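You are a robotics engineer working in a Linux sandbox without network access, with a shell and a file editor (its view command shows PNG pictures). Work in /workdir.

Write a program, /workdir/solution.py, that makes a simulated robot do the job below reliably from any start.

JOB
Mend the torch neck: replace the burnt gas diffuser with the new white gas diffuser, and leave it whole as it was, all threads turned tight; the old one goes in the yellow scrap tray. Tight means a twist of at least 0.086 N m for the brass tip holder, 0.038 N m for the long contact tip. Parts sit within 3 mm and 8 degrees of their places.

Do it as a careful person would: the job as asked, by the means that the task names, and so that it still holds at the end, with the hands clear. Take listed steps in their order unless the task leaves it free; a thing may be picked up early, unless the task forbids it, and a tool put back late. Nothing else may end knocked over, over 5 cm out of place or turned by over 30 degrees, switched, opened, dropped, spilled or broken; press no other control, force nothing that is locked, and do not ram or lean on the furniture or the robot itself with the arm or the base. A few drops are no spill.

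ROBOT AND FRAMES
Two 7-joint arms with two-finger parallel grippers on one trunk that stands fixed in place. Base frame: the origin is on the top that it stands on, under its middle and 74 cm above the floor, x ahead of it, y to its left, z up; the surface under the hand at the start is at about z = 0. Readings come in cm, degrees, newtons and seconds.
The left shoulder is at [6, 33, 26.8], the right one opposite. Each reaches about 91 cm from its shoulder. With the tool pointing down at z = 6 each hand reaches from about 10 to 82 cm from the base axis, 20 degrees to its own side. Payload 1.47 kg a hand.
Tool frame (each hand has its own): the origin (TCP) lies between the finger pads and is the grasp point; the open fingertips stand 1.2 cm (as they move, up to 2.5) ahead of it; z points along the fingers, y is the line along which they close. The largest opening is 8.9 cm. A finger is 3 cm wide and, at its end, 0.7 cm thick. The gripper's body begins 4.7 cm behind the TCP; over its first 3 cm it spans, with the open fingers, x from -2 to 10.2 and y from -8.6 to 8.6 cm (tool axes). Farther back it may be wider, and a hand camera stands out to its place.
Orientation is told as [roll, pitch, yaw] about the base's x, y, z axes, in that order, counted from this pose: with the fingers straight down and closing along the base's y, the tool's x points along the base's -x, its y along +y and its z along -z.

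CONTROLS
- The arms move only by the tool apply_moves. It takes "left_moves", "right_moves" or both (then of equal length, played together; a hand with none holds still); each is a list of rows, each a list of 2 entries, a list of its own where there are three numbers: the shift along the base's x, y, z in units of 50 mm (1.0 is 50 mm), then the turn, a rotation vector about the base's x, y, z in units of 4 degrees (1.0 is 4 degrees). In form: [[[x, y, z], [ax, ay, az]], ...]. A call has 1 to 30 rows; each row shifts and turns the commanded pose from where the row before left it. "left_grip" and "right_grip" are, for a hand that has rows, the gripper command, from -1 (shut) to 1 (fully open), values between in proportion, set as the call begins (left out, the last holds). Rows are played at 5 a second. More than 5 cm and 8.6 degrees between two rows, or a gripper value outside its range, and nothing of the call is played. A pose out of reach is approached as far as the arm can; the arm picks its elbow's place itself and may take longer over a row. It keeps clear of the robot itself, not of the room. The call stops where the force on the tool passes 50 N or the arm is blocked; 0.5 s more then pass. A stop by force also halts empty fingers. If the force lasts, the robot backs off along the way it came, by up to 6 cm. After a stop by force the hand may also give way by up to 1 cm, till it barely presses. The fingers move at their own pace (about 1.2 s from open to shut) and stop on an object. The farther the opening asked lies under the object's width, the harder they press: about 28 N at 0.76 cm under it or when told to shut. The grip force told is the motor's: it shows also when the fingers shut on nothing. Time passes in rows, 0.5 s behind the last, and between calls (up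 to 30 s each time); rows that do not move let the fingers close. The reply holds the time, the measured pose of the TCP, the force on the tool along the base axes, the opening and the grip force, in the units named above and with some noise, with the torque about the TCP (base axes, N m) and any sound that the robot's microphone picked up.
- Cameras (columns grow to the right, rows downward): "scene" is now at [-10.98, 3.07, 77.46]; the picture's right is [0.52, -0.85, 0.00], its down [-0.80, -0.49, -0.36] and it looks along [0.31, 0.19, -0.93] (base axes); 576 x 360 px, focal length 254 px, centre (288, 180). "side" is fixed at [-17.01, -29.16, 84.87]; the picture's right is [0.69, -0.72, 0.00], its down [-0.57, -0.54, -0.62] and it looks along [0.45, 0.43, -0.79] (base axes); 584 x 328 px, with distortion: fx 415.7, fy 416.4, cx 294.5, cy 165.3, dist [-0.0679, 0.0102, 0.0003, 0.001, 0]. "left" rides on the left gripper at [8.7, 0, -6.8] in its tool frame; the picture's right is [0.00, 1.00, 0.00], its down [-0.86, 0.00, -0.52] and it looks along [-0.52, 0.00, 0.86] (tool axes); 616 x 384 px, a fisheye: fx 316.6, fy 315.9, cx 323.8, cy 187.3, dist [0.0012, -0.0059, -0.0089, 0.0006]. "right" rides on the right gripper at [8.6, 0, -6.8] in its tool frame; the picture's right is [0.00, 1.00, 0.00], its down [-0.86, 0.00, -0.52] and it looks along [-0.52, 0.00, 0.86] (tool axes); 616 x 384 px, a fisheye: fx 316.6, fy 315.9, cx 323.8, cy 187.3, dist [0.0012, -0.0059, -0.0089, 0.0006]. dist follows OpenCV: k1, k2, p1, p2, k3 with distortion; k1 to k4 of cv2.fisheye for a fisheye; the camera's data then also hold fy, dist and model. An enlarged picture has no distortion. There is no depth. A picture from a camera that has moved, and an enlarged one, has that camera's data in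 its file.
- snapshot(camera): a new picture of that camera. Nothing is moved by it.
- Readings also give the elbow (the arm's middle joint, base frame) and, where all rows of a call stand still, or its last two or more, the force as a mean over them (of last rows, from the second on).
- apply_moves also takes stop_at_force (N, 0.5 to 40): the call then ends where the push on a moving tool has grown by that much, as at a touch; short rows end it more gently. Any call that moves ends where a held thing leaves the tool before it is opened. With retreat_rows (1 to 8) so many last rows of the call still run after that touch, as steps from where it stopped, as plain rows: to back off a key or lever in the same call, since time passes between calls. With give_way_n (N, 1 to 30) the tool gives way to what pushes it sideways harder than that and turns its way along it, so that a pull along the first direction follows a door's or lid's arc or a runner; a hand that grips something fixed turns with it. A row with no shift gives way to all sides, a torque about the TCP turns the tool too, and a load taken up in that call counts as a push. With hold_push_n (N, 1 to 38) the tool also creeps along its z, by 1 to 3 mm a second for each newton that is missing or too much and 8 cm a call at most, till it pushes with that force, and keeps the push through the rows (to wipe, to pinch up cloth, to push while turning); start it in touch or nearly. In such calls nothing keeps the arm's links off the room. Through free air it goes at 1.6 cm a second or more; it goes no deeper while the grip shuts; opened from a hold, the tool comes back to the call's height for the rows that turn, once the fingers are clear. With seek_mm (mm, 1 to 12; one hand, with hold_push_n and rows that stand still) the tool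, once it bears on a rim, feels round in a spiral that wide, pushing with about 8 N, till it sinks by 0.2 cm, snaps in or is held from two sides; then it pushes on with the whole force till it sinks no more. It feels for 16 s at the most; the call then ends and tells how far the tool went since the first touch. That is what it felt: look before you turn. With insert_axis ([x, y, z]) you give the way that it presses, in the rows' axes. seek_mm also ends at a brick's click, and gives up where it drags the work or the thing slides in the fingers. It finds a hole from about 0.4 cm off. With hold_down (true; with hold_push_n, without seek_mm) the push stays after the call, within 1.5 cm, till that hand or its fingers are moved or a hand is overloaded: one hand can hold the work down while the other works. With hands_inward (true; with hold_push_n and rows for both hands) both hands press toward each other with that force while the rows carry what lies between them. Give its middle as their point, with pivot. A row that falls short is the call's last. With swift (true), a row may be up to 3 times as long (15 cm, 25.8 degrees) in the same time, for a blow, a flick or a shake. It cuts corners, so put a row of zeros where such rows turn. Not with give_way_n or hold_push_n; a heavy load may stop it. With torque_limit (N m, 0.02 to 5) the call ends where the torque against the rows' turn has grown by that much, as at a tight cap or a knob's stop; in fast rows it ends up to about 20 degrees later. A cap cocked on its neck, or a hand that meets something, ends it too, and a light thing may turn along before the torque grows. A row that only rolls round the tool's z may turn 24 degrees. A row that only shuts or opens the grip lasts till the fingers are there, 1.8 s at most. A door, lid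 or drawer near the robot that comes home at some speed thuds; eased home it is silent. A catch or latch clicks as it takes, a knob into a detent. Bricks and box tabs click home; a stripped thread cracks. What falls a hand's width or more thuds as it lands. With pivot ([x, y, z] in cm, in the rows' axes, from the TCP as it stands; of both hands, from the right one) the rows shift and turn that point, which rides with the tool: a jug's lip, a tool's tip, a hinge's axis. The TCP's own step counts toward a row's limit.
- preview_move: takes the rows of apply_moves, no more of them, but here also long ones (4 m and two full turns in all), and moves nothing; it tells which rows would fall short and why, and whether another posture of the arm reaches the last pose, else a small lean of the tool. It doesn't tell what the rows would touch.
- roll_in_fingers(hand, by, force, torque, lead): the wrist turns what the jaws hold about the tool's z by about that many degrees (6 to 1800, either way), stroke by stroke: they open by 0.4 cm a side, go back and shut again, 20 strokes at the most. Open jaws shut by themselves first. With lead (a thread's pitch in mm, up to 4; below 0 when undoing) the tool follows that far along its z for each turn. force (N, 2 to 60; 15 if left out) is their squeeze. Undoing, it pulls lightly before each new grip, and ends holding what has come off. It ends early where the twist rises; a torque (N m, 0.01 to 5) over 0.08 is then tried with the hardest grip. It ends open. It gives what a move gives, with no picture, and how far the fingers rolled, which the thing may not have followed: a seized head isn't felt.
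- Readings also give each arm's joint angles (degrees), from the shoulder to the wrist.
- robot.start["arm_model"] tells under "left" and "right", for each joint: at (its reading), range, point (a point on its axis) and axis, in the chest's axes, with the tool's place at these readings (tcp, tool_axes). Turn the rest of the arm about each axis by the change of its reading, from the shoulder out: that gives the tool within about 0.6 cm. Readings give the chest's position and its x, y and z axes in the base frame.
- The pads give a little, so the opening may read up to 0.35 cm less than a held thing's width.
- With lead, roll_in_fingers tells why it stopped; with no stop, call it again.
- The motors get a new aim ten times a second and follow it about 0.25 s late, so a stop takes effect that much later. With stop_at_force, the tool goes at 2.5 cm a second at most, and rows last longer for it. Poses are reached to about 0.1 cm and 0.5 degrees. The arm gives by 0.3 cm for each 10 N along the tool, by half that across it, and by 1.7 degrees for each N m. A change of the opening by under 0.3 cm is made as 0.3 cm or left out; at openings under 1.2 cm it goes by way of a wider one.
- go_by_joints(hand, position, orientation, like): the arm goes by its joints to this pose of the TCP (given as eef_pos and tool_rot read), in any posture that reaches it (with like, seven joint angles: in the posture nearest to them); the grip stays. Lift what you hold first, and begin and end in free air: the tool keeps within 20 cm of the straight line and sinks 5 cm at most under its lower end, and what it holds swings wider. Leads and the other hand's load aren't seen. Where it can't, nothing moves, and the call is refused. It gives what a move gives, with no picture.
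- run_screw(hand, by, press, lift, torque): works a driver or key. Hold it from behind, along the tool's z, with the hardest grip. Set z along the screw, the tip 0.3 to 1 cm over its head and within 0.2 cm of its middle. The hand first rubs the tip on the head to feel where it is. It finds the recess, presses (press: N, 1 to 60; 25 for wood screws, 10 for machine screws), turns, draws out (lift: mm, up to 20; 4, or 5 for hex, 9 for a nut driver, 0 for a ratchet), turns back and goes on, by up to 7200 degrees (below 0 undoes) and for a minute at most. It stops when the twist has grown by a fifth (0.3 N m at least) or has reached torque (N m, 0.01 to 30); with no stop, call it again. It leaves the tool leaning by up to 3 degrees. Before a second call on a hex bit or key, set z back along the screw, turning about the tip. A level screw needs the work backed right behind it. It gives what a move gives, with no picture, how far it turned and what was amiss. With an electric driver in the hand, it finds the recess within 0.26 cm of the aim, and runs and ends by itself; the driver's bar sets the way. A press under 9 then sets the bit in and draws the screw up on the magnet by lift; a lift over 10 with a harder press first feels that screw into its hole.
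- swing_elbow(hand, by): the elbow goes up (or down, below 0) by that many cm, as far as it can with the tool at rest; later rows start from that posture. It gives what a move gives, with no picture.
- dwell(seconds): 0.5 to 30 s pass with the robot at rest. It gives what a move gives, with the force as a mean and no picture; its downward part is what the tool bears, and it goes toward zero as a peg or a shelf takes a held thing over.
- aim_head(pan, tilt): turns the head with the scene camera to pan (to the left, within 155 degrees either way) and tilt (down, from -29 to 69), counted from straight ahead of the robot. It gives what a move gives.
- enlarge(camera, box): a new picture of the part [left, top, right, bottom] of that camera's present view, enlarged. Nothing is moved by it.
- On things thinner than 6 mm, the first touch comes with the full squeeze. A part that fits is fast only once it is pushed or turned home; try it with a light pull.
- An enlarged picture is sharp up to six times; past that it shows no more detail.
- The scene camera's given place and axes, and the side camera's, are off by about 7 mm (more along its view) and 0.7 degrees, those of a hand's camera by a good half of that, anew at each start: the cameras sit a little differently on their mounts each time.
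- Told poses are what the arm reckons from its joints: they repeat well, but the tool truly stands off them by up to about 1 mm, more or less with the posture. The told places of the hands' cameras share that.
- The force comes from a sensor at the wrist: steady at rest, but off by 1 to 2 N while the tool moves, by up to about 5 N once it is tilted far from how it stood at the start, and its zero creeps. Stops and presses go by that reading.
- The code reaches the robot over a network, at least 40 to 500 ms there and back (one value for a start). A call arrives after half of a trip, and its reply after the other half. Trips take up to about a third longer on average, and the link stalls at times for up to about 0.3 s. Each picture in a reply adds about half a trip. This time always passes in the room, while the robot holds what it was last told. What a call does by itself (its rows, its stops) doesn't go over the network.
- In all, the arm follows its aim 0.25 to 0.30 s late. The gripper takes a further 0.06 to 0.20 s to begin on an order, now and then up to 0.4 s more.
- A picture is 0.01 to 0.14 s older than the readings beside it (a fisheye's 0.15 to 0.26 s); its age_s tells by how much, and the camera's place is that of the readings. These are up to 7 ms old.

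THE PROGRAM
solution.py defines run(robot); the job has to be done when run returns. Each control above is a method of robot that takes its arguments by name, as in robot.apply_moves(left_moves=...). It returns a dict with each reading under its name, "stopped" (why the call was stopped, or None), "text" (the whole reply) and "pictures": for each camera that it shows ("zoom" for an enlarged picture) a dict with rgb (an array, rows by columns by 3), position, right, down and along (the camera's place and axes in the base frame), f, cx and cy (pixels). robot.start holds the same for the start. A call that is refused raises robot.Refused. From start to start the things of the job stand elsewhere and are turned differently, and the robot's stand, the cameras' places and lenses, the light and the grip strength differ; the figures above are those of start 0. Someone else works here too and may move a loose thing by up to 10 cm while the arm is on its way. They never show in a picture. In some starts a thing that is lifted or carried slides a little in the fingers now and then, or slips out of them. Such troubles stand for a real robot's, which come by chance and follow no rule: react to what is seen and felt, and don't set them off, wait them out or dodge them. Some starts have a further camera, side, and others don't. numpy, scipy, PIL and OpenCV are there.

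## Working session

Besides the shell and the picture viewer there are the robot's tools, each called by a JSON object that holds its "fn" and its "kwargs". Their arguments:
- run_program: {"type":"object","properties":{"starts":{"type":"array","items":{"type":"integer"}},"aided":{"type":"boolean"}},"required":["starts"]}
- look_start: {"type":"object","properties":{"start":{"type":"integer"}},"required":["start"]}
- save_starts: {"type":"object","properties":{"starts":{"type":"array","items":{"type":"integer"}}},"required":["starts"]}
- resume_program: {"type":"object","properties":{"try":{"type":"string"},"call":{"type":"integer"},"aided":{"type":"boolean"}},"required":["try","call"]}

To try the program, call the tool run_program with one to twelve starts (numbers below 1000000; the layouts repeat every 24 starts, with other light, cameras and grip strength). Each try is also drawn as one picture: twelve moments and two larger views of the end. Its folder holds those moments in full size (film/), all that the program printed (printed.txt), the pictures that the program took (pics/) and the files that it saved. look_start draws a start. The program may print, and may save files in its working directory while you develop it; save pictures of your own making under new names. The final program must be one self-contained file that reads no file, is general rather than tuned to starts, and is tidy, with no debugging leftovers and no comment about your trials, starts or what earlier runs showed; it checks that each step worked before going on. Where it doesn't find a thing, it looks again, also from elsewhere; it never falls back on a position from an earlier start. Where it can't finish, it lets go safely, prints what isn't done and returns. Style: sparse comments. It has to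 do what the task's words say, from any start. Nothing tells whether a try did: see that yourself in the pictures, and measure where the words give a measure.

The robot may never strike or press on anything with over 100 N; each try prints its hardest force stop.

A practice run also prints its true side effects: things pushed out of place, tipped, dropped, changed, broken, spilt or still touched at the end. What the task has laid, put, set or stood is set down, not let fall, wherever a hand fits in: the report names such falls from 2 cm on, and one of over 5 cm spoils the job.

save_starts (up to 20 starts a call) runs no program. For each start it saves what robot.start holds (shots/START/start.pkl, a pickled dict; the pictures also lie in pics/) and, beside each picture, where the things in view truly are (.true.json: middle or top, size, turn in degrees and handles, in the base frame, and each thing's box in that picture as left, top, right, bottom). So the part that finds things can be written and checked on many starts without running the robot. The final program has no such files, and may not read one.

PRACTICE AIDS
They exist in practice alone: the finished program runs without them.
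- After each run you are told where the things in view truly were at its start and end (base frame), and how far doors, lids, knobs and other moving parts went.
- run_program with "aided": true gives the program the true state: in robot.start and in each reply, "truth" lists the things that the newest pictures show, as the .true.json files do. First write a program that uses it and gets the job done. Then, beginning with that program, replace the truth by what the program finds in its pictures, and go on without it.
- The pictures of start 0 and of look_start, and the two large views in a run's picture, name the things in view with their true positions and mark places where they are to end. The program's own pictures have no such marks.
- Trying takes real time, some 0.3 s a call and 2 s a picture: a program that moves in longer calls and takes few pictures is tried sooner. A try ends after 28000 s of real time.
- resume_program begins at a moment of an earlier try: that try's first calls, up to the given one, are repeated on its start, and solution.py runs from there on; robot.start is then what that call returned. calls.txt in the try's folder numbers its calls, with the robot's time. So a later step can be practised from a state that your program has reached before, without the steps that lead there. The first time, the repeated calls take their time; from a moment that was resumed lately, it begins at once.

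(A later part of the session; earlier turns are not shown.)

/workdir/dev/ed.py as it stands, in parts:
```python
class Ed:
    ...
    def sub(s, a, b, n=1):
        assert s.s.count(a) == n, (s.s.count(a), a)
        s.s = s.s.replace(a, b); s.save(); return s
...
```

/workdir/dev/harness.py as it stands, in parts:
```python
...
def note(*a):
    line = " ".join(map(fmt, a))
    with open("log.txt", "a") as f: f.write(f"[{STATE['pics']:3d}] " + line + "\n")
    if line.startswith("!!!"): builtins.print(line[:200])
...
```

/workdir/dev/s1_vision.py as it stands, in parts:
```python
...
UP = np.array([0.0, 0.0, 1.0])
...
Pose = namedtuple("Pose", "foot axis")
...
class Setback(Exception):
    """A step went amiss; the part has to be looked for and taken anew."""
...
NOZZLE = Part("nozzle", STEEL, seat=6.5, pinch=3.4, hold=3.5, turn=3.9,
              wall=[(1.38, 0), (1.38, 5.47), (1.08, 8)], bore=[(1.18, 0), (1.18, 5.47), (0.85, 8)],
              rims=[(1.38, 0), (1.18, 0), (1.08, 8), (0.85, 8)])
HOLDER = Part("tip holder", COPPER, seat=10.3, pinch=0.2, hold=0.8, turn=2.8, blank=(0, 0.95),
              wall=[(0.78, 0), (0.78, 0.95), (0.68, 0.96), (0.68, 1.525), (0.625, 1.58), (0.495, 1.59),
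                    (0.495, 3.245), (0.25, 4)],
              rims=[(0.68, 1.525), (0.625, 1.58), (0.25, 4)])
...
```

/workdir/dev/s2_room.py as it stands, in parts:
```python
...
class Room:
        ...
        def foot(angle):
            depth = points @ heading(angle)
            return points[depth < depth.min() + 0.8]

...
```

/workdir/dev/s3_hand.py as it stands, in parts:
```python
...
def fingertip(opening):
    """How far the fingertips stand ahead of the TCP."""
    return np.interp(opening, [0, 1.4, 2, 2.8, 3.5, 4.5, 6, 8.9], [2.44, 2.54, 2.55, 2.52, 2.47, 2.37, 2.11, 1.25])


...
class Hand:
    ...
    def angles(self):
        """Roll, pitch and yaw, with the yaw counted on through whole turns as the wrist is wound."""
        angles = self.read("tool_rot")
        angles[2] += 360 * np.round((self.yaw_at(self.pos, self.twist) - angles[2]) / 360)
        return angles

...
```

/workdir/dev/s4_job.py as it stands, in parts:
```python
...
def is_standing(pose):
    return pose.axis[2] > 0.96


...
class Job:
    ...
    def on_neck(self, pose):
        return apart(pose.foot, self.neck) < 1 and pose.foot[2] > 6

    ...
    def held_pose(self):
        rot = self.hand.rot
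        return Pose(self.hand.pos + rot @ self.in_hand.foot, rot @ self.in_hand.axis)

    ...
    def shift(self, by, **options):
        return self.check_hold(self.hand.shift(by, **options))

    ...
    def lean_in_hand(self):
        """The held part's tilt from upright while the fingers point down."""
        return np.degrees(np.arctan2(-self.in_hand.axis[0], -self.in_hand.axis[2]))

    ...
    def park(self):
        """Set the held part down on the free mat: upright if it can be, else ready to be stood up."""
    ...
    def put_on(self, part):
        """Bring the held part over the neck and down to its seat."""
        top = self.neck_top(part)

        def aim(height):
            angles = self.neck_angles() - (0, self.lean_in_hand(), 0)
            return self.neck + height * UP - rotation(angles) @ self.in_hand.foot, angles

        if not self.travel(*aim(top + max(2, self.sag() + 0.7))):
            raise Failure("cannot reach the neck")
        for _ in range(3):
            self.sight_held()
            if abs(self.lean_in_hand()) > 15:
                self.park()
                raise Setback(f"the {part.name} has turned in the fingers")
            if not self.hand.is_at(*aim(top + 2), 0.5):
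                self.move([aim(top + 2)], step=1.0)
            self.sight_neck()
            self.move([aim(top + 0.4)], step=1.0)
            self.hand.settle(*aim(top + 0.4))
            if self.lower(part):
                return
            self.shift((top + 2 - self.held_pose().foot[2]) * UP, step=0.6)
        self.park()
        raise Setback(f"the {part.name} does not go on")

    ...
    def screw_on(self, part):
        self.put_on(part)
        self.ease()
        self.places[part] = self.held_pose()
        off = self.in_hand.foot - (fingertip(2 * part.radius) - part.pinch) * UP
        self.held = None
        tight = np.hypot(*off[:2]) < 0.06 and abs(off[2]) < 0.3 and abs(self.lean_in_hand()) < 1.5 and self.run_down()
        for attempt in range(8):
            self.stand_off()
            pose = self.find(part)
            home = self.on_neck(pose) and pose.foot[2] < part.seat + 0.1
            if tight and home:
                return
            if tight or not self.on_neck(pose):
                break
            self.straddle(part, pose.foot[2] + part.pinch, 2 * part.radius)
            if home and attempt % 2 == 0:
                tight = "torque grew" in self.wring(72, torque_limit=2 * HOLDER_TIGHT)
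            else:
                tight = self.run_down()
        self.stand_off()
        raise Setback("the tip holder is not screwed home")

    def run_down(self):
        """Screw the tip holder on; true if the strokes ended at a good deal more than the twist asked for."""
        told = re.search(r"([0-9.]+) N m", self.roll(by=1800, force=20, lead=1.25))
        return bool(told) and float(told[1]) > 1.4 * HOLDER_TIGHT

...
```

```bash
cd /workdir && cat dev/x8.py dev/x7.py build.py; cat dev/s3_hand.py; diff final_v1.py final_v2.py | head -80; ls runs | tail -5
```

```text
_co = Job.close_on
def _high(self, part, pose, width):
    rise = {HOLDER: 2.4, NOZZLE: 3.0}.get(part)
    if not rise or not is_standing(pose) or self.on_neck(pose) or abs(self.hand.angles[1]) > 3:
        return _co(self, part, pose, width)
    note("FAKE SLIDE", part.name, rise)
    self.shift(rise * UP, step=0.6)
    _co(self, part, Pose(pose.foot + rise * UP, pose.axis), width)
Job.close_on = _high

_sh = Job.sight_held
def _biased(self):
    ok = _sh(self)
    if not hasattr(self, '_bias'):
        self._bias = heading(1e5 * float(np.abs(self.mount).sum()) % 360) * 0.15
        note("BIAS", self._bias)
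    if self.held and apart(self.hand.pos, self.neck) < 3:
        self.in_hand = Pose(self.in_hand.foot + self._bias, self.in_hand.axis)
    return ok
Job.sight_held = _biased
import sys,re
mode=sys.argv[1] if len(sys.argv)>1 else 'dev'
src=''.join(open(f'dev/{n}.py').read() for n in('s1_vision','s2_room','s3_hand','s4_job'))
if mode=='final':
    src=''.join(l for l in src.splitlines(True) if not l.rstrip().endswith('# dbg'))
else:
    src+=open('dev/harness.py').read()+'\nDROP=%s\nMAXDROPS=%s\n'%(sys.argv[2] if len(sys.argv)>2 else '{}',sys.argv[3] if len(sys.argv)>3 else 3)
    if len(sys.argv)>4: src+=open(sys.argv[4]).read()
open('solution.py','w').write(src); compile(src,'solution.py','exec'); print(len(src.splitlines()),'lines')


FULL_OPENING = 8.9
STILL = [[0, 0, 0], [0, 0, 0]]


def rotation(angles):
    return Rot.from_euler("xyz", angles, degrees=True).as_matrix() @ np.diag([-1.0, 1.0, -1.0])


def fingertip(opening):
    """How far the fingertips stand ahead of the TCP."""
    return np.interp(opening, [0, 1.4, 2, 2.8, 3.5, 4.5, 6, 8.9], [2.44, 2.54, 2.55, 2.52, 2.47, 2.37, 2.11, 1.25])


def lattice(xs, ys, zs):
    return np.stack(np.meshgrid(xs, ys, zs), -1).reshape(-1, 3)


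@lru_cache(maxsize=256)
def hull(opening, shut_to):
    """Points on the fingers, the gripper, its camera and the wrist, in the tool frame."""
    half, tip = opening / 2, fingertip(shut_to)
    sides = np.array([[-1], [1]])
    ring = np.array([heading(a) for a in range(0, 360, 20)])
    return np.vstack([
        lattice(np.linspace(-1.45, 1.45, 7), sides * (half + np.array([0, 0.35, 0.7])), np.arange(tip, -1, -0.7)),
        lattice(np.linspace(-1.3, 1.3, 4), sides * (half + np.array([0.7, 1.3])), [tip - 1.5, -1]),
        lattice([-1.2, 0, 1.2], sides * (half + np.array([1, 1.7, 2.4])), [tip - 3.5, -3]),
        lattice([-2, 0, 2], np.linspace(-1, 1, 11) * max(5.5, half + 4.2), [-4.7]),
        lattice([-3, 3], np.linspace(-5.5, 5.5, 8), [-8, -11, -14]),
        lattice([4, 6, 8, 10.2], [-2, 0, 2], [-4.7, -7, -9]),
        *[radius * ring - depth * UP for radius, depth in ((5, 17), (6, 21), (10, 25), (10, 30))]])


class Hand:
    def __init__(self, robot, side):
        self.robot, self.side, self.reading = robot, side, robot.start
        self.base = np.add(robot.start["chest position"], robot.start["arm_model"][side]["point"][0])

    def read(self, name):
        return np.array(self.reading[f"{self.side}_{name}"], float)

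    @property
    def pos(self):
        return self.read("eef_pos")

    @property
    def rot(self):
        return rotation(self.read("tool_rot"))

    @property
    def opening(self):
        return float(self.read("grip_width"))

    @property
    def flipped(self):
        """Whether the wrist is bent the other way than usual."""
        return self.read("joint angles")[5] < 0

    @property
    def twist(self):
        return self.read("joint angles")[6] - 180 * self.flipped

    @property
    def angles(self):
        """Roll, pitch and yaw, with the yaw counted on through whole turns as the wrist is wound."""
        angles = self.read("tool_rot")
        angles[2] += 360 * np.round((self.yaw_at(self.pos, self.twist) - angles[2]) / 360)
        return angles

    def yaw_at(self, point, twist):
        """The tool's yaw over that point with the last joint at about that angle."""
        return bearing(point - self.base) + (180 + twist) * (1 if self.side == "left" else -1)

    def call(self, control, **arguments):
        self.reading = getattr(self.robot, control)(**arguments)
        return self.reading["stopped"] or ""

    def play(self, rows, **options):
        for i in range(0, len(rows), 30):
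            stopped = self.call("apply_moves", **{f"{self.side}_moves": rows[i:i + 30]}, **options)
            if stopped:
                return stopped
        return ""

    def rows(self, way, step, turn):
        pos, angles, rows = self.pos, self.angles, []
        for to, to_angles in way:
            count = int(np.ceil(max(1, np.linalg.norm(to - pos) / step, np.linalg.norm(to_angles - angles) / turn)))
            frames = [rotation(a) for a in np.linspace(angles, to_angles, count + 1)]
            for before, after in zip(frames, frames[1:]):
                spin = Rot.from_matrix(after @ before.T).as_rotvec(degrees=True)
                rows.append([((to - pos) / count / 5).tolist(), (spin / 4).tolist()])
            pos, angles = to, to_angles
        return rows

    def reaches(self, way):
        way = way[::-1][::len(way) // 24 + 1][::-1]
        text = self.robot.preview_move(**{f"{self.side}_moves": self.rows(way, 400, 170)})["text"]
        return "fall short" not in text

    def follow(self, way, step=3.0, **options):
        return self.play(self.rows(way, step, 8) + [STILL], **options)

    def shift(self, by, step=3.0, **options):
        count = max(1, int(np.ceil(np.linalg.norm(by) / step)))
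        return self.play([[(np.asarray(by) / count / 5).tolist(), [0, 0, 0]]] * count + [STILL], **options)

    def is_at(self, pos, angles, within):
        lean = Rot.from_matrix(self.rot @ rotation(angles).T).magnitude()
        return np.linalg.norm(self.pos - pos) < within and lean < 0.15 * within

    def settle(self, pos, angles):
        for _ in range(4):
            if self.is_at(pos, angles, 0.03) or self.follow([(pos, angles)], step=1.0):
                break
        return self.is_at(pos, angles, 0.15)

    def grip(self, opening):
        command = float(np.clip(2 * opening / FULL_OPENING - 1, -1, 1))
        return self.play([STILL], **{f"{self.side}_grip": command})

    def raise_elbow(self):
        return self.call("swing_elbow", hand=self.side, by=30)

    def hides(self, points, eye):
        """Which points lie behind the fingers as seen from eye."""
        p, e = (points - self.pos) @ self.rot, (eye - self.pos) @ self.rot
        enter = np.maximum(0, np.maximum((-1.5 - p[:, 0]) / (e[0] - p[:, 0]), (p[:, 2] - 2.55) / (p[:, 2] - e[2])))
        leave = (1.5 - p[:, 0]) / (e[0] - p[:, 0])
        return (enter < leave) & (abs(p[:, 1]) * (1 - enter) > self.opening / 2 - 0.05)
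1311,1313c1311,1312
<         """Lower the held part over the neck until it bears, and say how high its foot is then."""
<         top, goal = self.neck_top(part), part.seat + 0.4 * (part is HOLDER)
<         push = 28 if part is NOZZLE else 5
---
>         """Bring the held part over the neck and down to its seat."""
>         top = self.neck_top(part)
1331,1340c1330,1331
<             for _ in range(4):
<                 before = self.held_pose().foot[2]
<                 light = part is NOZZLE and before > goal + 1.8
<                 self.shift((goal + (1.5 if light else -0.2 - 0.03 * push) - before) * UP, step=0.3,
<                            stop_at_force=6 if light else push)
<                 height, force = self.held_pose().foot[2], self.hand.read("contact_force")
<                 if height < goal + 0.12:
<                     return
<                 if np.hypot(*force[:2]) > 1:
<                     self.shift(force * (0.02, 0.02, 0))
---
>             if self.lower(part):
>                 return
1343a1335,1352
> 
>     def lower(self, part):
>         """Go down till the held part is home, feeling round in a spiral where it catches on a rim."""
>         goal, push = part.seat + 0.4 * (part is HOLDER), 28 if part is NOZZLE else 5
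>         spiral = iter([self.hand.pos + 0.055 * k ** 0.5 * heading(137.5 * k) for k in range(1, 10)])
>         for _ in range(9):
>             before = self.held_pose().foot[2]
>             light = part is NOZZLE and before > goal + 1.8
>             self.shift((goal + (1.5 if light else -0.2 - 0.03 * push) - before) * UP, step=0.3,
>                        stop_at_force=6 if light else push)
>             height, force = self.held_pose().foot[2], self.hand.read("contact_force")
>             if height < goal + 0.12:
>                 return True
>             if height > before - 0.25 and np.hypot(*force[:2]) < 2.5:
>                 self.shift((next(spiral) - self.hand.pos) * (1, 1, 0) + 0.1 * UP)
>             elif np.hypot(*force[:2]) > 1:
>                 self.shift(force * (0.02, 0.02, 0))
>         return False
044_start2043
045_start2041
045_start2042
045_start2043
045_start2044
```

```bash
cd /workdir && grep -n "pinch" dev/s1_vision.py dev/s2_room.py; grep -n -A22 "^class Part" dev/s1_vision.py; grep -n -A3 "^NOZZLE\|^HOLDER\|^WASHER\|^OLD\|^NEW\|^STUD_TOP" dev/s1_vision.py; cat dev/ed.py; cat summ.py | head -50
```

```text
dev/s1_vision.py:121:    stands (pinch), where it is taken when it lies (hold) and where to be stood up (turn).
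dev/s1_vision.py:124:    def __init__(self, name, colour, seat, pinch, hold, turn, reversible=False, **shape):
dev/s1_vision.py:127:        self.pinch, self.hold, self.turn = pinch, hold, turn
dev/s1_vision.py:151:NOZZLE = Part("nozzle", STEEL, seat=6.5, pinch=3.4, hold=3.5, turn=3.9,
dev/s1_vision.py:154:HOLDER = Part("tip holder", COPPER, seat=10.3, pinch=0.2, hold=0.8, turn=2.8, blank=(0, 0.95),
dev/s1_vision.py:158:WASHER = Part("washer", RED, seat=9.7, pinch=0.12, hold=0.3, turn=0.9, **sleeve(0.6))
dev/s1_vision.py:159:OLD = Part("burnt diffuser", BURNT, seat=7.7, pinch=0.5, hold=1.0, turn=1.95, **sleeve(2.0))
dev/s1_vision.py:160:NEW = Part("new diffuser", WHITE, seat=7.7, pinch=0.5, hold=1.0, turn=1.95, **sleeve(2.0))
119:class Part(Shape):
120-    """seat: its foot's height on the neck. Measured from its foot: where the fingertips go when it
121-    stands (pinch), where it is taken when it lies (hold) and where to be stood up (turn).
122-    """
123-
124-    def __init__(self, name, colour, seat, pinch, hold, turn, reversible=False, **shape):
125-        super().__init__(**shape)
126-        self.name, self.colour, self.seat, self.reversible = name, colour, seat, reversible
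127-        self.pinch, self.hold, self.turn = pinch, hold, turn
128-
129-    def skin(self, pose, eye):
130-        """Points that show the part's own colour and not the mirrored mat."""
131-        sight = unit(eye - self.middle(pose))
132-        out = sight + UP - pose.axis * ((sight + UP) @ pose.axis)
133-        frame = np.array([unit(out), np.cross(pose.axis, unit(out))])
134-        hollow = self.bore[0, 0] > 0
135-        if hollow and abs(pose.axis[2]) > 0.7:
136-            t, end = np.linspace(-1.5, 1.5, 24), -int(pose.axis[2] > 0)
137-            r, h = ((self.wall[end] + self.bore[end]) / 2)[:, None, None]
138-        else:
139-            t = np.tile(np.linspace(-0.5, 0.5, 3), 8)
140-            h = np.repeat(np.linspace(0.1 if hollow else 0.45, 0.9, 8), 3)[:, None] * self.length
141-            r = self.width(h) / 2
151:NOZZLE = Part("nozzle", STEEL, seat=6.5, pinch=3.4, hold=3.5, turn=3.9,
152-              wall=[(1.38, 0), (1.38, 5.47), (1.08, 8)], bore=[(1.18, 0), (1.18, 5.47), (0.85, 8)],
153-              rims=[(1.38, 0), (1.18, 0), (1.08, 8), (0.85, 8)])
154:HOLDER = Part("tip holder", COPPER, seat=10.3, pinch=0.2, hold=0.8, turn=2.8, blank=(0, 0.95),
155-              wall=[(0.78, 0), (0.78, 0.95), (0.68, 0.96), (0.68, 1.525), (0.625, 1.58), (0.495, 1.59),
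156-                    (0.495, 3.245), (0.25, 4)],
157-              rims=[(0.68, 1.525), (0.625, 1.58), (0.25, 4)])
158:WASHER = Part("washer", RED, seat=9.7, pinch=0.12, hold=0.3, turn=0.9, **sleeve(0.6))
159:OLD = Part("burnt diffuser", BURNT, seat=7.7, pinch=0.5, hold=1.0, turn=1.95, **sleeve(2.0))
160:NEW = Part("new diffuser", WHITE, seat=7.7, pinch=0.5, hold=1.0, turn=1.95, **sleeve(2.0))
161-MOUTH = Shape([(1.08, 0), (1.08, 0.05)], [(1.08, 0.05), (0.85, 0.05)], bore=[(0.85, 0), (0.85, 0.05)])
162:STUD_TOP = 11.1
163-NECK = Shape([(1.35, 5.5), (1.35, 6.5), (1.05, 6.51), (1.05, 7.6), (0.48, 7.61), (0.48, 10.2), (0.3, STUD_TOP)],
164-             [(1.35, 6.5), (0.3, STUD_TOP)], blank=(7.6, STUD_TOP))
165-
class Ed:
    def __init__(s, p): s.p = '/workdir/dev/' + p; s.s = open(s.p).read()
    def sub(s, a, b, n=1):
        assert s.s.count(a) == n, (s.s.count(a), a)
        s.s = s.s.replace(a, b); s.save(); return s
    def between(s, a, b, new):
        assert s.s.count(a) == 1, (s.s.count(a), a)
        i = s.s.index(a); j = s.s.index(b, i + 1); s.s = s.s[:i] + new + s.s[j:]; s.save(); return s
    def save(s): open(s.p, 'w').write(s.s)
import json,pickle,glob
for s in range(24):
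    d=pickle.load(open(f'shots/{s}/start.pkl','rb'))
    T={}
    for f in glob.glob(f'shots/{s}/pics/*.true.json'):
        for t in json.load(open(f))['things']:
            T[t['name']]=t
    print('==',s,'L',d['left_eef_pos'],'R',d['right_eef_pos'],d.get('head pan, tilt'),d['chest position'],list(d['pictures']))
    for n,t in T.items():
        if n in('scrap tray',) or 'blanket' in n or 'rack' in n: continue
        print('   ',n,t.get('centre'),t.get('size'),t.get('yaw'),t.get('foot_top_z'))
```

```bash
cd /workdir && grep -A22 "== screw the tip" runs/043_start20*/printed.txt | cut -c1-260 | head -70
```

```text
(no output)
```

```bash
cd /workdir && ls runs | tail -30; ls runs/043_start*/ | head; cat lg.sh
```

```text
039_start1031
040_start1023
041_start58
041_start59
041_start60
041_start61
041_start62
042_start63
042_start64
042_start65
042_start71
043_start2016
043_start2019
043_start2022
043_start2026
043_start2027
043_start2028
043_start2031
043_start2034
043_start2037
043_start2038
043_start2039
044_start2040
044_start2041
044_start2042
044_start2043
045_start2041
045_start2042
045_start2043
045_start2044
runs/043_start2016/:
calls.txt
film
film.png
log.txt
looks.pkl
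pics
printed.txt
solution.py

#!/bin/bash
f=runs/$1/log.txt
sed -n "/${2:-==}/,/${3:-CHECK}/p" $f | grep -v "colour\|held-vs\|^\[ *[0-9]*\] slab\|^\[ *[0-9]*\] cal \|candidates\|recognise.* 0.00 [01]\...$\|elbow${X:+\\|$X}" | sed 's/stopped in row.*force on the tool changed.*/touch/; s/  */ /g; s/\[ /[/g; s/ \]/]/g; s/Grasp(pos=array(\[[^]]*\]), angles=array//; s/opening=np.float64//; s/, width.*//' | cut -c1-${W:-130}
```

```bash
cd /workdir && for r in 043_start2016 043_start2019 045_start2042; do ./lg.sh $r "== screw" "== turn"; echo; done; ./lg.sh 045_start2042 "== push" "== see"
```

```text
[48] == screw the tip holder tight 486.10
[49] inspect tip holder [51.193 -31.342 0.003] 0.96 1.00
[49] found tip holder [51.3, -31.3, 0.8] [-0.11 -0.04 0.] tilt 0 0
[49] grasp [0. 0. -87.887] 2.96 [0. 0. 0.743]
[50] confirm tip holder [0.014 0. 0.001] 0.96 1.00
[51] confirm tip holder [0.008 0.04 -0.008] 0.95 1.00
[51] closed tip holder 1.52 [-0.1 -0.1 0.5]
[51] INJECTED DROP tip holder [48.67, -30.02, 8.72] 0.00
[51] PRINT Trying again: the tip holder slipped out of the fingers.
[51] search tip holder [48.674 -29.971 5.927]
[53] recognise tip holder [51.032 -31.183 1.] [50.86 -31.42 -0.1]^[0. 0.01 1.] 0.82 1.00
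[54] inspect tip holder [50.963 -31.447 -0.095] 0.96 1.00
[54] found tip holder [51.1, -31.3, 0.8] [-0.14 -0.14 -0.09] tilt 0 0
[54] grasp [0. 0. -87.992] 2.96 [-0.004 -0.013 0.743]
[55] confirm tip holder [-0.024 0.03 0.003] 0.86 1.00
[56] confirm tip holder [0.015 -0.037 0.005] 0.80 1.00
[56] closed tip holder 1.52 [0.3 0. 0.8]
[57] held tip holder [-0.003 -0.019 -0.001] [0.007 0.002 -1.] 0.22 | [0.258 -0.085 0.059] [0.003 0.003 -1.] 0.96
[58] neck [0.015 0.014 0.002] 0.92
[58] lowered tip holder -0.01 [-0.2 0.4 0.9] touch
[59] on neck tip holder [0.001 -0.008 0.365] [0.001 0.002 1.] 0.96 1.00
[59] found tip holder [24.5, 8.0, 11.5] [-0.1 -0.12 -0.04] tilt 0 0
[59] roll it turns too hard, or the strokes slip, at about 0.23 N m [0.089 0.063 13.02] [-0.7 0.5 -115.3] 2.45 stopped: it turns t
[60] on neck tip holder [-0.024 -0.001 -0.016] [0.001 0.002 1.] 0.96 1.00
[60] found tip holder [24.5, 8.0, 11.1] [-0.12 -0.11 -0.02] tilt 0 0
[60] == turn the contact tip tight 674.00

[50] == screw the tip holder tight 465.80
[51] inspect tip holder [50.347 -25.276 -0.002] 0.95 1.00
[51] found tip holder [50.3, -25.3, 0.8] [0.05 0.02 -0.] tilt 0 0
[51] grasp [0. 0. -80.093] 2.96 [0. 0. 0.743]
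[52] confirm tip holder [0.032 -0.015 -0.003] 0.95 1.00
[53] confirm tip holder [-0.026 -0.013 -0.007] 0.94 1.00
[53] closed tip holder 1.50 [0.1 0. 0.2]
[54] held tip holder [-0.05 -0.028 0.012] [0.009 0. -1.] 0.96 | [-0.063 -0.029 0.021] [0.01 0. -1.] 0.96
[55] neck [0.014 -0.007 -0.004] 0.90
[55] lowered tip holder -0.02 [0.2 -0.1 0.4] touch
[56] on neck tip holder [-0.027 -0.02 0.382] [-0.005 -0. 1.] 0.98 1.00
[56] found tip holder [24.5, 8.0, 11.5] [0.01 -0.01 -0.02] tilt 0 0
[56] roll it turns too hard, or the strokes slip, at about 0.21 N m [-0.072 0.019 12.9] [0.2 -0.3 -148.3] 2.34 stopped: it turns t
[57] on neck tip holder [-0.013 -0.006 -0.031] [-0.003 -0.001 1.] 0.93 1.00
[57] found tip holder [24.5, 8.0, 11.1] [0.03 0. -0.03] tilt 0 0
[57] == turn the contact tip tight 602.00

[48] == screw the tip holder tight 543.40
[49] inspect tip holder [49.219 -46.729 0.001] 0.95 1.00
[49] found tip holder [49.2, -46.7, 0.8] [0.02 -0.03 0.] tilt 0 0
[49] grasp [0. 0. -107.628] 2.96 [0. 0. 0.743]
[50] confirm tip holder [-0.005 -0.019 0.003] 0.97 1.00
[51] confirm tip holder [-0.007 0. -0.] 0.97 1.00
[51] FAKE SLIDE tip holder 2.40
[51] closed tip holder 1.00 [0.4 0.1 0.]
[53] held tip holder [-0.009 0.001 -0.006] [-0.003 -0. -1.] 0.17 | [0.798 -0.183 1.548] [-0.097 -0. -0.995] 0.62 | [0.187 -0.118 1
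[54] neck [0.008 0.011 0.008] 0.90
[54] lowered tip holder 0.16 [-0.5 -0.7 1.8] touch
[54] lowered tip holder 0.16 [-0.2 -0.6 1.3] touch
[54] lowered tip holder 0.18 [0. -0.3 0.5] touch
[54] lowered tip holder 0.16 [-0.1 -0.1 0.5] touch
[54] lowered tip holder 0.18 [0. -0.3 0.6] touch
[54] lowered tip holder 0.16 [0. -0.1 0.7] touch
[54] lowered tip holder 0.15 [0. 0.1 0.4] touch
[54] lowered tip holder 0.18 [0.1 0. 0.4] touch
[54] lowered tip holder 0.16 [0. 0. 0.6] touch
[56] held tip holder [0.005 0.011 -0.001] [-0.097 0. -0.995] 0.17 | [-0.093 0.078 0.036] [-0.218 -0. -0.976] 0.44 | [-0.327 0.131 
[57] neck [-0.009 -0.001 0.003] 0.95
[57] lowered tip holder 0.14 [0. -0.1 0.7] touch
[57] lowered tip holder 0.14 [-0.3 0. 0.9] touch
[57] lowered tip holder 0.14 [-0.4 0. 0.8] touch
[57] lowered tip holder 0.13 [-0.1 0. 0.6] touch
[57] lowered tip holder 0.13 [-0.3 0.1 0.6] touch
[57] lowered tip holder 0.15 [-0.5 0. 0.6] touch
[57] lowered tip holder 0.13 [-0.4 0. 0.6] touch
[57] lowered tip holder 0.13 [-0.1 0. 0.6] touch
[57] lowered tip holder 0.15 [-0.3 0. 0.8] touch
[58] held tip holder [0.013 -0.019 0.006] [-0.219 -0.001 -0.976] 0.52 | [-0.976 0.068 0.095] [-0.173 -0. -0.985] 0.80 |
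[59] neck [-0.001 0.009 0.007] 0.95
[59] lowered tip holder 0.20 [-0.4 -0.1 0.9] touch
[59] lowered tip holder 0.20 [-0.4 -0.3 1.] touch
[59] lowered tip holder 0.22 [0. 0.2 0.6] touch
[59] lowered tip holder 0.21 [0.3 0. 0.6] touch
[59] lowered tip holder 0.22 [-0.1 0.1 0.5] touch
[59] lowered tip holder 0.21 [-0.1 0. 0.7] touch
[59] lowered tip holder 0.21 [0.2 0. 0.5] touch
[59] lowered tip holder 0.21 [-0.1 0.1 0.4] touch
[59] lowered tip holder 0.23 [0. 0.2 0.6] touch
[61] held tip holder [0.028 0.011 0.007] [-0.174 -0. -0.985] 0.32 | [0.424 0.151 -0.005] [-0.296 -0.001 -0.955] 0.55 | [0.405 0.17
[61] set down tip holder [0.142 0.05 -0.382] [0.4 0.2 0.1]
[61] PRINT Trying again: the tip holder does not go on.
[62] inspect tip holder [49.311 -45.76 0.002] 0.96 1.00
[62] found tip holder [49.3, -45.7, 0.8] [0.01 -0.06 0.] tilt 0 0
[62] grasp [0. 0. -106.42] 2.96 [0. 0. 0.743]
[63] confirm tip holder [0.02 0.022 0.003] 0.98 1.00
[64] confirm tip holder [-0.006 -0.008 0.003] 0.95 1.00
[64] FAKE SLIDE tip holder 2.40
[64] closed tip holder 1.00 [0.3 0.3 0.]
[66] held tip holder [-0.007 -0.002 -0.005] [-0.002 0.003 -1.] 0.16 | [1.078 -0.155 1.42] [-0.19 0.004 -0.982] 0.56 | [-0.025 -0.0
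[67] neck [0.012 -0.01 0.006] 0.91
[67] lowered tip holder 0.00 [0.3 0.1 0.6] touch
[68] on neck tip holder [0.014 -0.003 0.407] [-0.003 -0.001 1.] 0.95 1.00
[68] found tip holder [24.5, -7.0, 11.5] [0.07 -0.07 0.01] tilt 0 0
[68] roll it turns too hard, or the strokes slip, at about 0.24 N m [-0.046 0.065 13.03] [-0.1 0. -138.7] 2.44 stopped: it turns t
[69] on neck tip holder [-0.002 0.005 0.009] [-0.004 -0.002 1.] 0.94 1.00
[69] found tip holder [24.5, -7.0, 11.1] [0.05 -0.06 0.01] tilt 0 0
[69] == turn the contact tip tight 864.30

[69] == push on the nozzle 883.60
[70] inspect nozzle [35.858 -44.915 -0.005] 0.88 1.00
[70] found nozzle [35.8, -44.9, 4.0] [0.06 -0.01 -0.01] tilt 0 0
[70] grasp [0. 0. -111.761] 4.16 [0. 0. 1.921]
[71] confirm nozzle [-0.004 -0.036 -0.] 0.87 1.00
[72] confirm nozzle [-0. 0.032 -0.01] 0.83 1.00
[72] FAKE SLIDE nozzle 3.00
[72] closed nozzle 2.41 [-0.2 0.1 0.2]
[74] held nozzle [0.006 -0.017 0.002] [0.001 0.001 -1.] 0.12 | [0.564 -0.072 2.696] [-0.036 0.004 -0.999] 0.48 | [0.422 -0.076 2.7
[75] neck [0.005 0.01 0.001] 0.66
[75] lowered nozzle 5.65 [0.2 -0.4 0.5] touch
[75] lowered nozzle 5.64 [-0.1 -0.7 0.6] touch
[75] lowered nozzle 4.96 [0. -0.6 0.6] touch
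[75] lowered nozzle 4.87 [0.3 0.1 -1.2] touch
[75] lowered nozzle 4.95 [0. 0.3 0.5] touch
[75] lowered nozzle 4.08 [0.2 -0.3 0.5] touch
[75] lowered nozzle 4.08 [0.3 -0.3 0.9] touch
[75] lowered nozzle 4.07 [0. -0.2 0.3] touch
[75] lowered nozzle 4.08 [-0.3 -0.1 0.6] touch
[77] held nozzle [0.014 -0.013 0.02] [-0.04 0.005 -0.999] 0.30 | [-0.961 -0.056 -0.003] [0.102 0.005 -0.995] 0.29 | [-0.116 -0.196
[78] neck [-0.003 -0.011 0.001] 0.65
[78] lowered nozzle 4.07 [0. 0.3 0.2] touch
[78] lowered nozzle 4.07 [-0.1 0.1 0.7] touch
[78] lowered nozzle 4.05 [0. -0.2 0.4] touch
[78] lowered nozzle 4.09 [-0.1 0.2 0.4] touch
[78] lowered nozzle 4.04 [0.2 -0.1 0.2] touch
[78] lowered nozzle 4.11 [-0.2 -0.3 0.6] touch
[78] lowered nozzle 4.08 [0. -0.1 0.2] touch
[78] lowered nozzle 3.48 [0. -0.2 0.5] touch
[78] lowered nozzle 3.48 [0.2 -0.5 0.7] touch
[79] held nozzle [-0.059 0. 0.022] [-0.029 0.005 -1.] 0.39 | [-0.178 -0.018 0.326] [-0.065 0.005 -0.998] 0.80 |
[80] neck [0.005 -0.009 0.001] 0.65
[80] lowered nozzle 1.53 [0.1 0.1 -1.1] None [0.05 -0.039 8.033]
[80] ['heard: snap']
[80] lowered nozzle -0.02 [-3.5 -5.1 20.1] None [0.208 0.272 6.483]
[81] on neck nozzle [0.051 -0.031 0.039] [0.016 0.046 0.999] 0.89 1.00
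[81] found nozzle [24.6, -6.8, 10.6] [0.08 -0.12 -0.07] tilt 3 3
[81] == see that the burnt diffuser is still in the tray 1008.10
```

```bash
cd /workdir && cp -r dev dev_bak_045 && python3 - <<'E'
import sys; sys.path.insert(0,'dev')
from ed import Ed
e=Ed('s4_job.py')
e.sub('''            if abs(self.lean_in_hand()) > 15:
                self.park()
                raise Setback(f"the {part.name} has turned in the fingers")
''','''            if abs(self.lean_in_hand()) > 15 or self.in_hand.foot[2] > fingertip(self.hand.opening) + part.pinch + 1.5:
                self.park()
                raise Setback(f"the {part.name} has shifted in the fingers")
''')
e.sub('''        self.places[part] = self.held_pose()
        off = self.in_hand.foot - (fingertip(2 * part.radius) - part.pinch) * UP
        self.held = None
        tight = np.hypot(*off[:2]) < 0.06 and abs(off[2]) < 0.3 and abs(self.lean_in_hand()) < 1.5 and self.run_down()
''','''        self.places[part] = self.held_pose()
        self.held, tight = None, False
''')
E
cat > dev/x8.py <<'E'

_co = Job.close_on
def _high(self, part, pose, width):
    rise = {HOLDER: 2.4, NOZZLE: 3.0}.get(part)
    done = self.__dict__.setdefault('_faked', set())
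    if not rise or part in done or not is_standing(pose) or self.on_neck(pose) or abs(self.hand.angles[1]) > 3:
        return _co(self, part, pose, width)
    done.add(part)
    note("FAKE SLIDE", part.name, rise)
    self.shift(rise * UP, step=0.6)
    _co(self, part, Pose(pose.foot + rise * UP, pose.axis), width)
Job.close_on = _high
E
# how often was the shortcut taken in dev logs?
for f in runs/04[0-5]_*/log.txt runs/03[0-7]_*/log.txt; do [ -f $f ] && sed -n '/== screw/,/== turn/p' $f | grep -v "colour\|held-vs" | grep -A1 "lowered tip" | grep -c " roll " ; done | sort | uniq -c
python3 build.py dev "{}" 0 dev/x8.py
```

```text
     71 0
      3 1
1649 lines
```

{"fn": "run_program", "kwargs": {"starts": [2042,2045,2046,2047], "aided": true}}

```text
start 2042: the program ran to its end; ended at 937 s after 451 calls; force stops 0; side effects: none; picture: runs/046_start2042/film.png
truly, at the start (base frame, cm): white gas diffuser middle [25.1, 10.3, 1.9], turned -111.0 degrees; long contact tip middle [24.5, -7.0, 12.9], turned -90.0 degrees; push-on nozzle middle [24.5, -7.0, 10.5], turned -90.0 degrees; scrap tray top [23.5, -27.9, 0.4], turned -111.0 degrees; leaflet middle [49.5, -11.5, 12.8], turned -84.0 degrees; yellow scrap tray middle [23.5, -27.9, 1.4], turned -111.0 degrees; torch neck stand middle [24.5, -7.0, 5.6], turned -90.0 degrees; spares board middle [25.1, 10.3, 0.9], turned -111.0 degrees; contact tip box middle [53.5, 25.0, 1.4], turned -90.0 degrees; gas nozzle box middle [61.5, 25.0, 1.8], turned -90.0 degrees
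truly, at the end (base frame, cm): white gas diffuser middle [24.5, -6.9, 8.7], turned -89.0 degrees; long contact tip middle [24.5, -7.0, 12.9], turned 22.0 degrees; push-on nozzle middle [24.5, -6.9, 10.5], turned -91.0 degrees; burnt gas diffuser middle [25.9, -27.6, 1.4], turned -120.0 degrees; scrap tray top [23.4, -28.1, 0.4], turned -110.0 degrees; torch neck stand middle [24.5, -7.0, 5.6], turned -90.0 degrees; yellow scrap tray middle [23.4, -28.1, 1.4], turned -110.0 degrees; leaflet middle [49.5, -11.5, 12.8], turned -84.0 degrees; blanket weight middle [32.4, 63.5, 2.3], turned -90.0 degrees; blanket weight middle [25.1, 64.3, 2.3], turned -90.0 degrees; spares board middle [25.1, 10.3, 0.9], turned -111.0 degrees; blanket weight middle [17.9, 63.5, 2.3], turned -90.0 degrees; weight rack middle [21.5, 72.5, 0.9], turned -90.0 degrees; blanket weight middle [10.6, 64.3, 2.3], turned -90.0 degrees; orange spatter blanket middle [24.5, 43.9, 2.3], its own corners [[22.6, 45.0, 0.1], [19.7, 30.6, 2.7], [24.0, 42.9, 6.7], [31.9, 59.5, 0.6]], 24% lying open
Trying again: the tip holder slipped out of the fingers.
Trying again: the tip holder has shifted in the fingers.
Trying again: the nozzle has shifted in the fingers.
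Done: the new diffuser is in the neck and the burnt one in the tray.
CHECK ok [2.5 0.5 0. ] t 936.6 pics 80 drops 0

start 2045: the program ran to its end; ended at 832 s after 390 calls; force stops 0; side effects: none; picture: runs/046_start2045/film.png
truly, at the start (base frame, cm): white gas diffuser middle [24.4, 25.2, 1.9], turned -120.0 degrees; long contact tip middle [24.5, 8.0, 12.9], turned -90.0 degrees; push-on nozzle middle [24.5, 8.0, 10.5], turned -90.0 degrees; scrap tray top [23.6, -11.7, 0.4], turned -51.0 degrees; leaflet middle [46.4, 9.4, 12.8], turned -94.0 degrees; spares board middle [24.4, 25.2, 0.9], turned -120.0 degrees; contact tip box middle [53.5, 40.0, 1.4], turned -90.0 degrees; torch neck stand middle [24.5, 8.0, 5.6], turned -90.0 degrees; yellow scrap tray middle [23.6, -11.7, 1.4], turned -51.0 degrees
truly, at the end (base frame, cm): white gas diffuser middle [24.6, 8.0, 8.7], turned -108.0 degrees; long contact tip middle [24.5, 8.0, 12.9], turned -63.0 degrees; push-on nozzle middle [24.6, 8.0, 10.5], turned -89.0 degrees; burnt gas diffuser middle [23.6, -11.8, 1.4], turned -125.0 degrees; scrap tray top [23.6, -11.7, 0.4], turned -51.0 degrees; torch neck stand middle [24.5, 8.0, 5.6], turned -90.0 degrees; yellow scrap tray middle [23.6, -11.7, 1.4], turned -51.0 degrees; leaflet middle [46.4, 9.4, 12.8], turned -94.0 degrees; orange spatter blanket middle [24.5, 58.9, 2.3], its own corners [[22.6, 60.0, 0.1], [19.7, 45.6, 2.7], [24.0, 57.9, 6.7], [31.9, 74.5, 0.6]], 24% lying open; blanket weight middle [32.4, 78.5, 2.3], turned -90.0 degrees; spares board middle [24.4, 25.2, 0.9], turned -120.0 degrees; blanket weight middle [25.1, 79.3, 2.3], turned -90.0 degrees; blanket weight middle [17.9, 78.5, 2.3], turned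 -90.0 degrees
Trying again: the tip holder has shifted in the fingers.
Trying again: the nozzle has shifted in the fingers.
Done: the new diffuser is in the neck and the burnt one in the tray.
CHECK ok [ 0.  -0.1  0. ] t 831.5 pics 66 drops 0

start 2046: the program ran to its end; ended at 772 s after 407 calls; force stops 0; side effects: none; picture: runs/046_start2046/film.png
truly, at the start (base frame, cm): white gas diffuser middle [23.4, 17.0, 1.9], turned -124.0 degrees; long contact tip middle [24.5, -2.0, 12.9], turned -90.0 degrees; push-on nozzle middle [24.5, -2.0, 10.5], turned -90.0 degrees; scrap tray top [26.1, -20.2, 0.4], turned -92.0 degrees; leaflet middle [49.4, -1.7, 12.8], turned -107.0 degrees; yellow scrap tray middle [26.1, -20.2, 1.4], turned -92.0 degrees; spares board middle [23.4, 17.0, 0.9], turned -124.0 degrees; torch neck stand middle [24.5, -2.0, 5.6], turned -90.0 degrees; contact tip box middle [53.5, 30.0, 1.4], turned -90.0 degrees; gas nozzle box middle [61.5, 30.0, 1.8], turned -90.0 degrees
truly, at the end (base frame, cm): white gas diffuser middle [24.5, -2.0, 8.7], turned -116.0 degrees; long contact tip middle [24.5, -2.0, 12.9], turned -79.0 degrees; push-on nozzle middle [24.5, -1.9, 10.5], turned -117.0 degrees; burnt gas diffuser middle [26.1, -20.2, 1.4], turned -136.0 degrees; scrap tray top [26.1, -20.2, 0.4], turned -92.0 degrees; torch neck stand middle [24.5, -2.0, 5.6], turned -90.0 degrees; yellow scrap tray middle [26.1, -20.2, 1.4], turned -92.0 degrees; leaflet middle [49.4, -1.7, 12.8], turned -107.0 degrees; blanket weight middle [32.3, 68.5, 2.3], turned -90.0 degrees; blanket weight middle [25.1, 69.3, 2.3], turned -90.0 degrees; blanket weight middle [17.8, 68.5, 2.3], turned -90.0 degrees; spares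 board middle [23.4, 17.0, 0.9], turned -124.0 degrees; weight rack middle [21.5, 77.5, 0.9], turned -90.0 degrees; orange spatter blanket middle [24.5, 48.9, 2.3], its own corners [[22.6, 50.0, 0.1], [19.7, 35.6, 2.7], [24.0, 47.9, 6.7], [31.9, 64.5, 0.6]], 24% lying open; blanket weight middle [10.6, 69.3, 2.3], turned -90.0 degrees
Trying again: the tip holder has shifted in the fingers.
Trying again: the nozzle has shifted in the fingers.
Done: the new diffuser is in the neck and the burnt one in the tray.
CHECK ok [0. 0. 0.] t 772.1 pics 67 drops 0

start 2047: the program ran to its end; ended at 701 s after 385 calls; force stops 0; side effects: none; picture: runs/046_start2047/film.png
truly, at the start (base frame, cm): white gas diffuser middle [25.0, 17.2, 1.9], turned -55.0 degrees; long contact tip middle [24.5, -2.0, 12.9], turned -90.0 degrees; push-on nozzle middle [24.5, -2.0, 10.5], turned -90.0 degrees; scrap tray top [23.4, -24.3, 0.4], turned -88.0 degrees; leaflet middle [49.6, -0.7, 12.8], turned -89.0 degrees; spares board middle [25.0, 17.2, 0.9], turned -55.0 degrees; yellow scrap tray middle [23.4, -24.3, 1.4], turned -88.0 degrees; torch neck stand middle [24.5, -2.0, 5.6], turned -90.0 degrees; contact tip box middle [53.5, 30.0, 1.4], turned -90.0 degrees; gas nozzle box middle [61.5, 30.0, 1.8], turned -90.0 degrees
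truly, at the end (base frame, cm): white gas diffuser middle [24.5, -2.0, 8.7], turned -45.0 degrees; long contact tip middle [24.5, -2.0, 12.9], turned -53.0 degrees; push-on nozzle middle [24.5, -2.0, 10.5], turned -85.0 degrees; burnt gas diffuser middle [25.6, -23.4, 1.4], turned -82.0 degrees; scrap tray top [23.4, -24.3, 0.4], turned -88.0 degrees; torch neck stand middle [24.5, -2.0, 5.6], turned -90.0 degrees; yellow scrap tray middle [23.4, -24.3, 1.4], turned -88.0 degrees; leaflet middle [49.6, -0.7, 12.8], turned -89.0 degrees; blanket weight middle [32.4, 68.5, 2.3], turned -90.0 degrees; blanket weight middle [25.1, 69.3, 2.3], turned -90.0 degrees; blanket weight middle [17.9, 68.5, 2.3], turned -90.0 degrees; spares board middle [25.0, 17.2, 0.9], turned -55.0 degrees; weight rack middle [21.5, 77.5, 0.9], turned -90.0 degrees; orange spatter blanket middle [24.5, 48.9, 2.3], its own corners [[22.6, 50.0, 0.1], [19.7, 35.6, 2.7], [24.0, 47.9, 6.7], [31.9, 64.5, 0.6]], 24% lying open; blanket weight middle [10.6, 69.3, 2.3], turned -90.0 degrees
Trying again: the tip holder has shifted in the fingers.
Trying again: the nozzle slipped out of the fingers.
Done: the new diffuser is in the neck and the burnt one in the tray.
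CHECK ok [2.2 0.9 0. ] t 700.9 pics 67 drops 0
```

```bash
cd /workdir && python3 build.py final && awk 'length>120' solution.py; grep -n "note(\|dbg\|truth\|open(\|spy\|traceback" solution.py; python3 -m pyflakes solution.py 2>/dev/null; cp solution.py final_v3.py; grep -n "#" solution.py; sed -n 1,30p solution.py
```

```text
1512 lines
15:# A round part's place: the middle of its lower end, and the way to its upper end.
19:# A colour: ranges of log(red / green), log(blue / green) and log(brightness), counted from the green mat's.
31:# The middle of the fisheye's picture, where close-ups come from, is brighter than the whole.
681:    # Looking
943:    # Moving
1051:    # Taking and leaving parts off the neck
1270:    # Work at the neck
1434:    # The steps
"""Replace the burnt gas diffuser of a torch neck. Lengths in cm, angles in degrees."""
import re
from collections import namedtuple
from contextlib import suppress
from functools import cached_property, lru_cache
from itertools import product

import cv2
import numpy as np
from scipy.optimize import least_squares
from scipy.spatial.transform import Rotation as Rot

UP = np.array([0.0, 0.0, 1.0])

# A round part's place: the middle of its lower end, and the way to its upper end.
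Pose = namedtuple("Pose", "foot axis")


# A colour: ranges of log(red / green), log(blue / green) and log(brightness), counted from the green mat's.
MAT = (-0.09, 0.09), (-0.06, 0.06), (-0.9, 9)
PAPER = (0.12, 0.27), (0.01, 0.15), (0, 9)
STEEL = (0.09, 0.32), (-0.02, 0.18), (-0.5, 9)
WHITE = (0.14, 0.31), (-0.04, 0.18), (-0.3, 9)
BURNT = (0.3, 0.52), (-0.16, 0.07), (-9, 0.3)
COPPER = (((0.3, 0.9), (-0.6, -0.12), (-9, 9)), ((0.58, 1.5), (-3, -0.4), (-9, 9)),
          ((0.3, 0.9), (-0.12, 0.32), (-9, -0.3)))
RED = (0.7, 1.6), (-0.35, 0.15), (-9, 9)
BLUE = (-0.45, 0.15), (0.3, 1.0), (-9, 9)
WOOD = (0.26, 0.48), (-0.37, -0.09), (-9, 9)
YELLOW = (0.29, 0.61), (-1.9, -0.5), (-9, 9)
```

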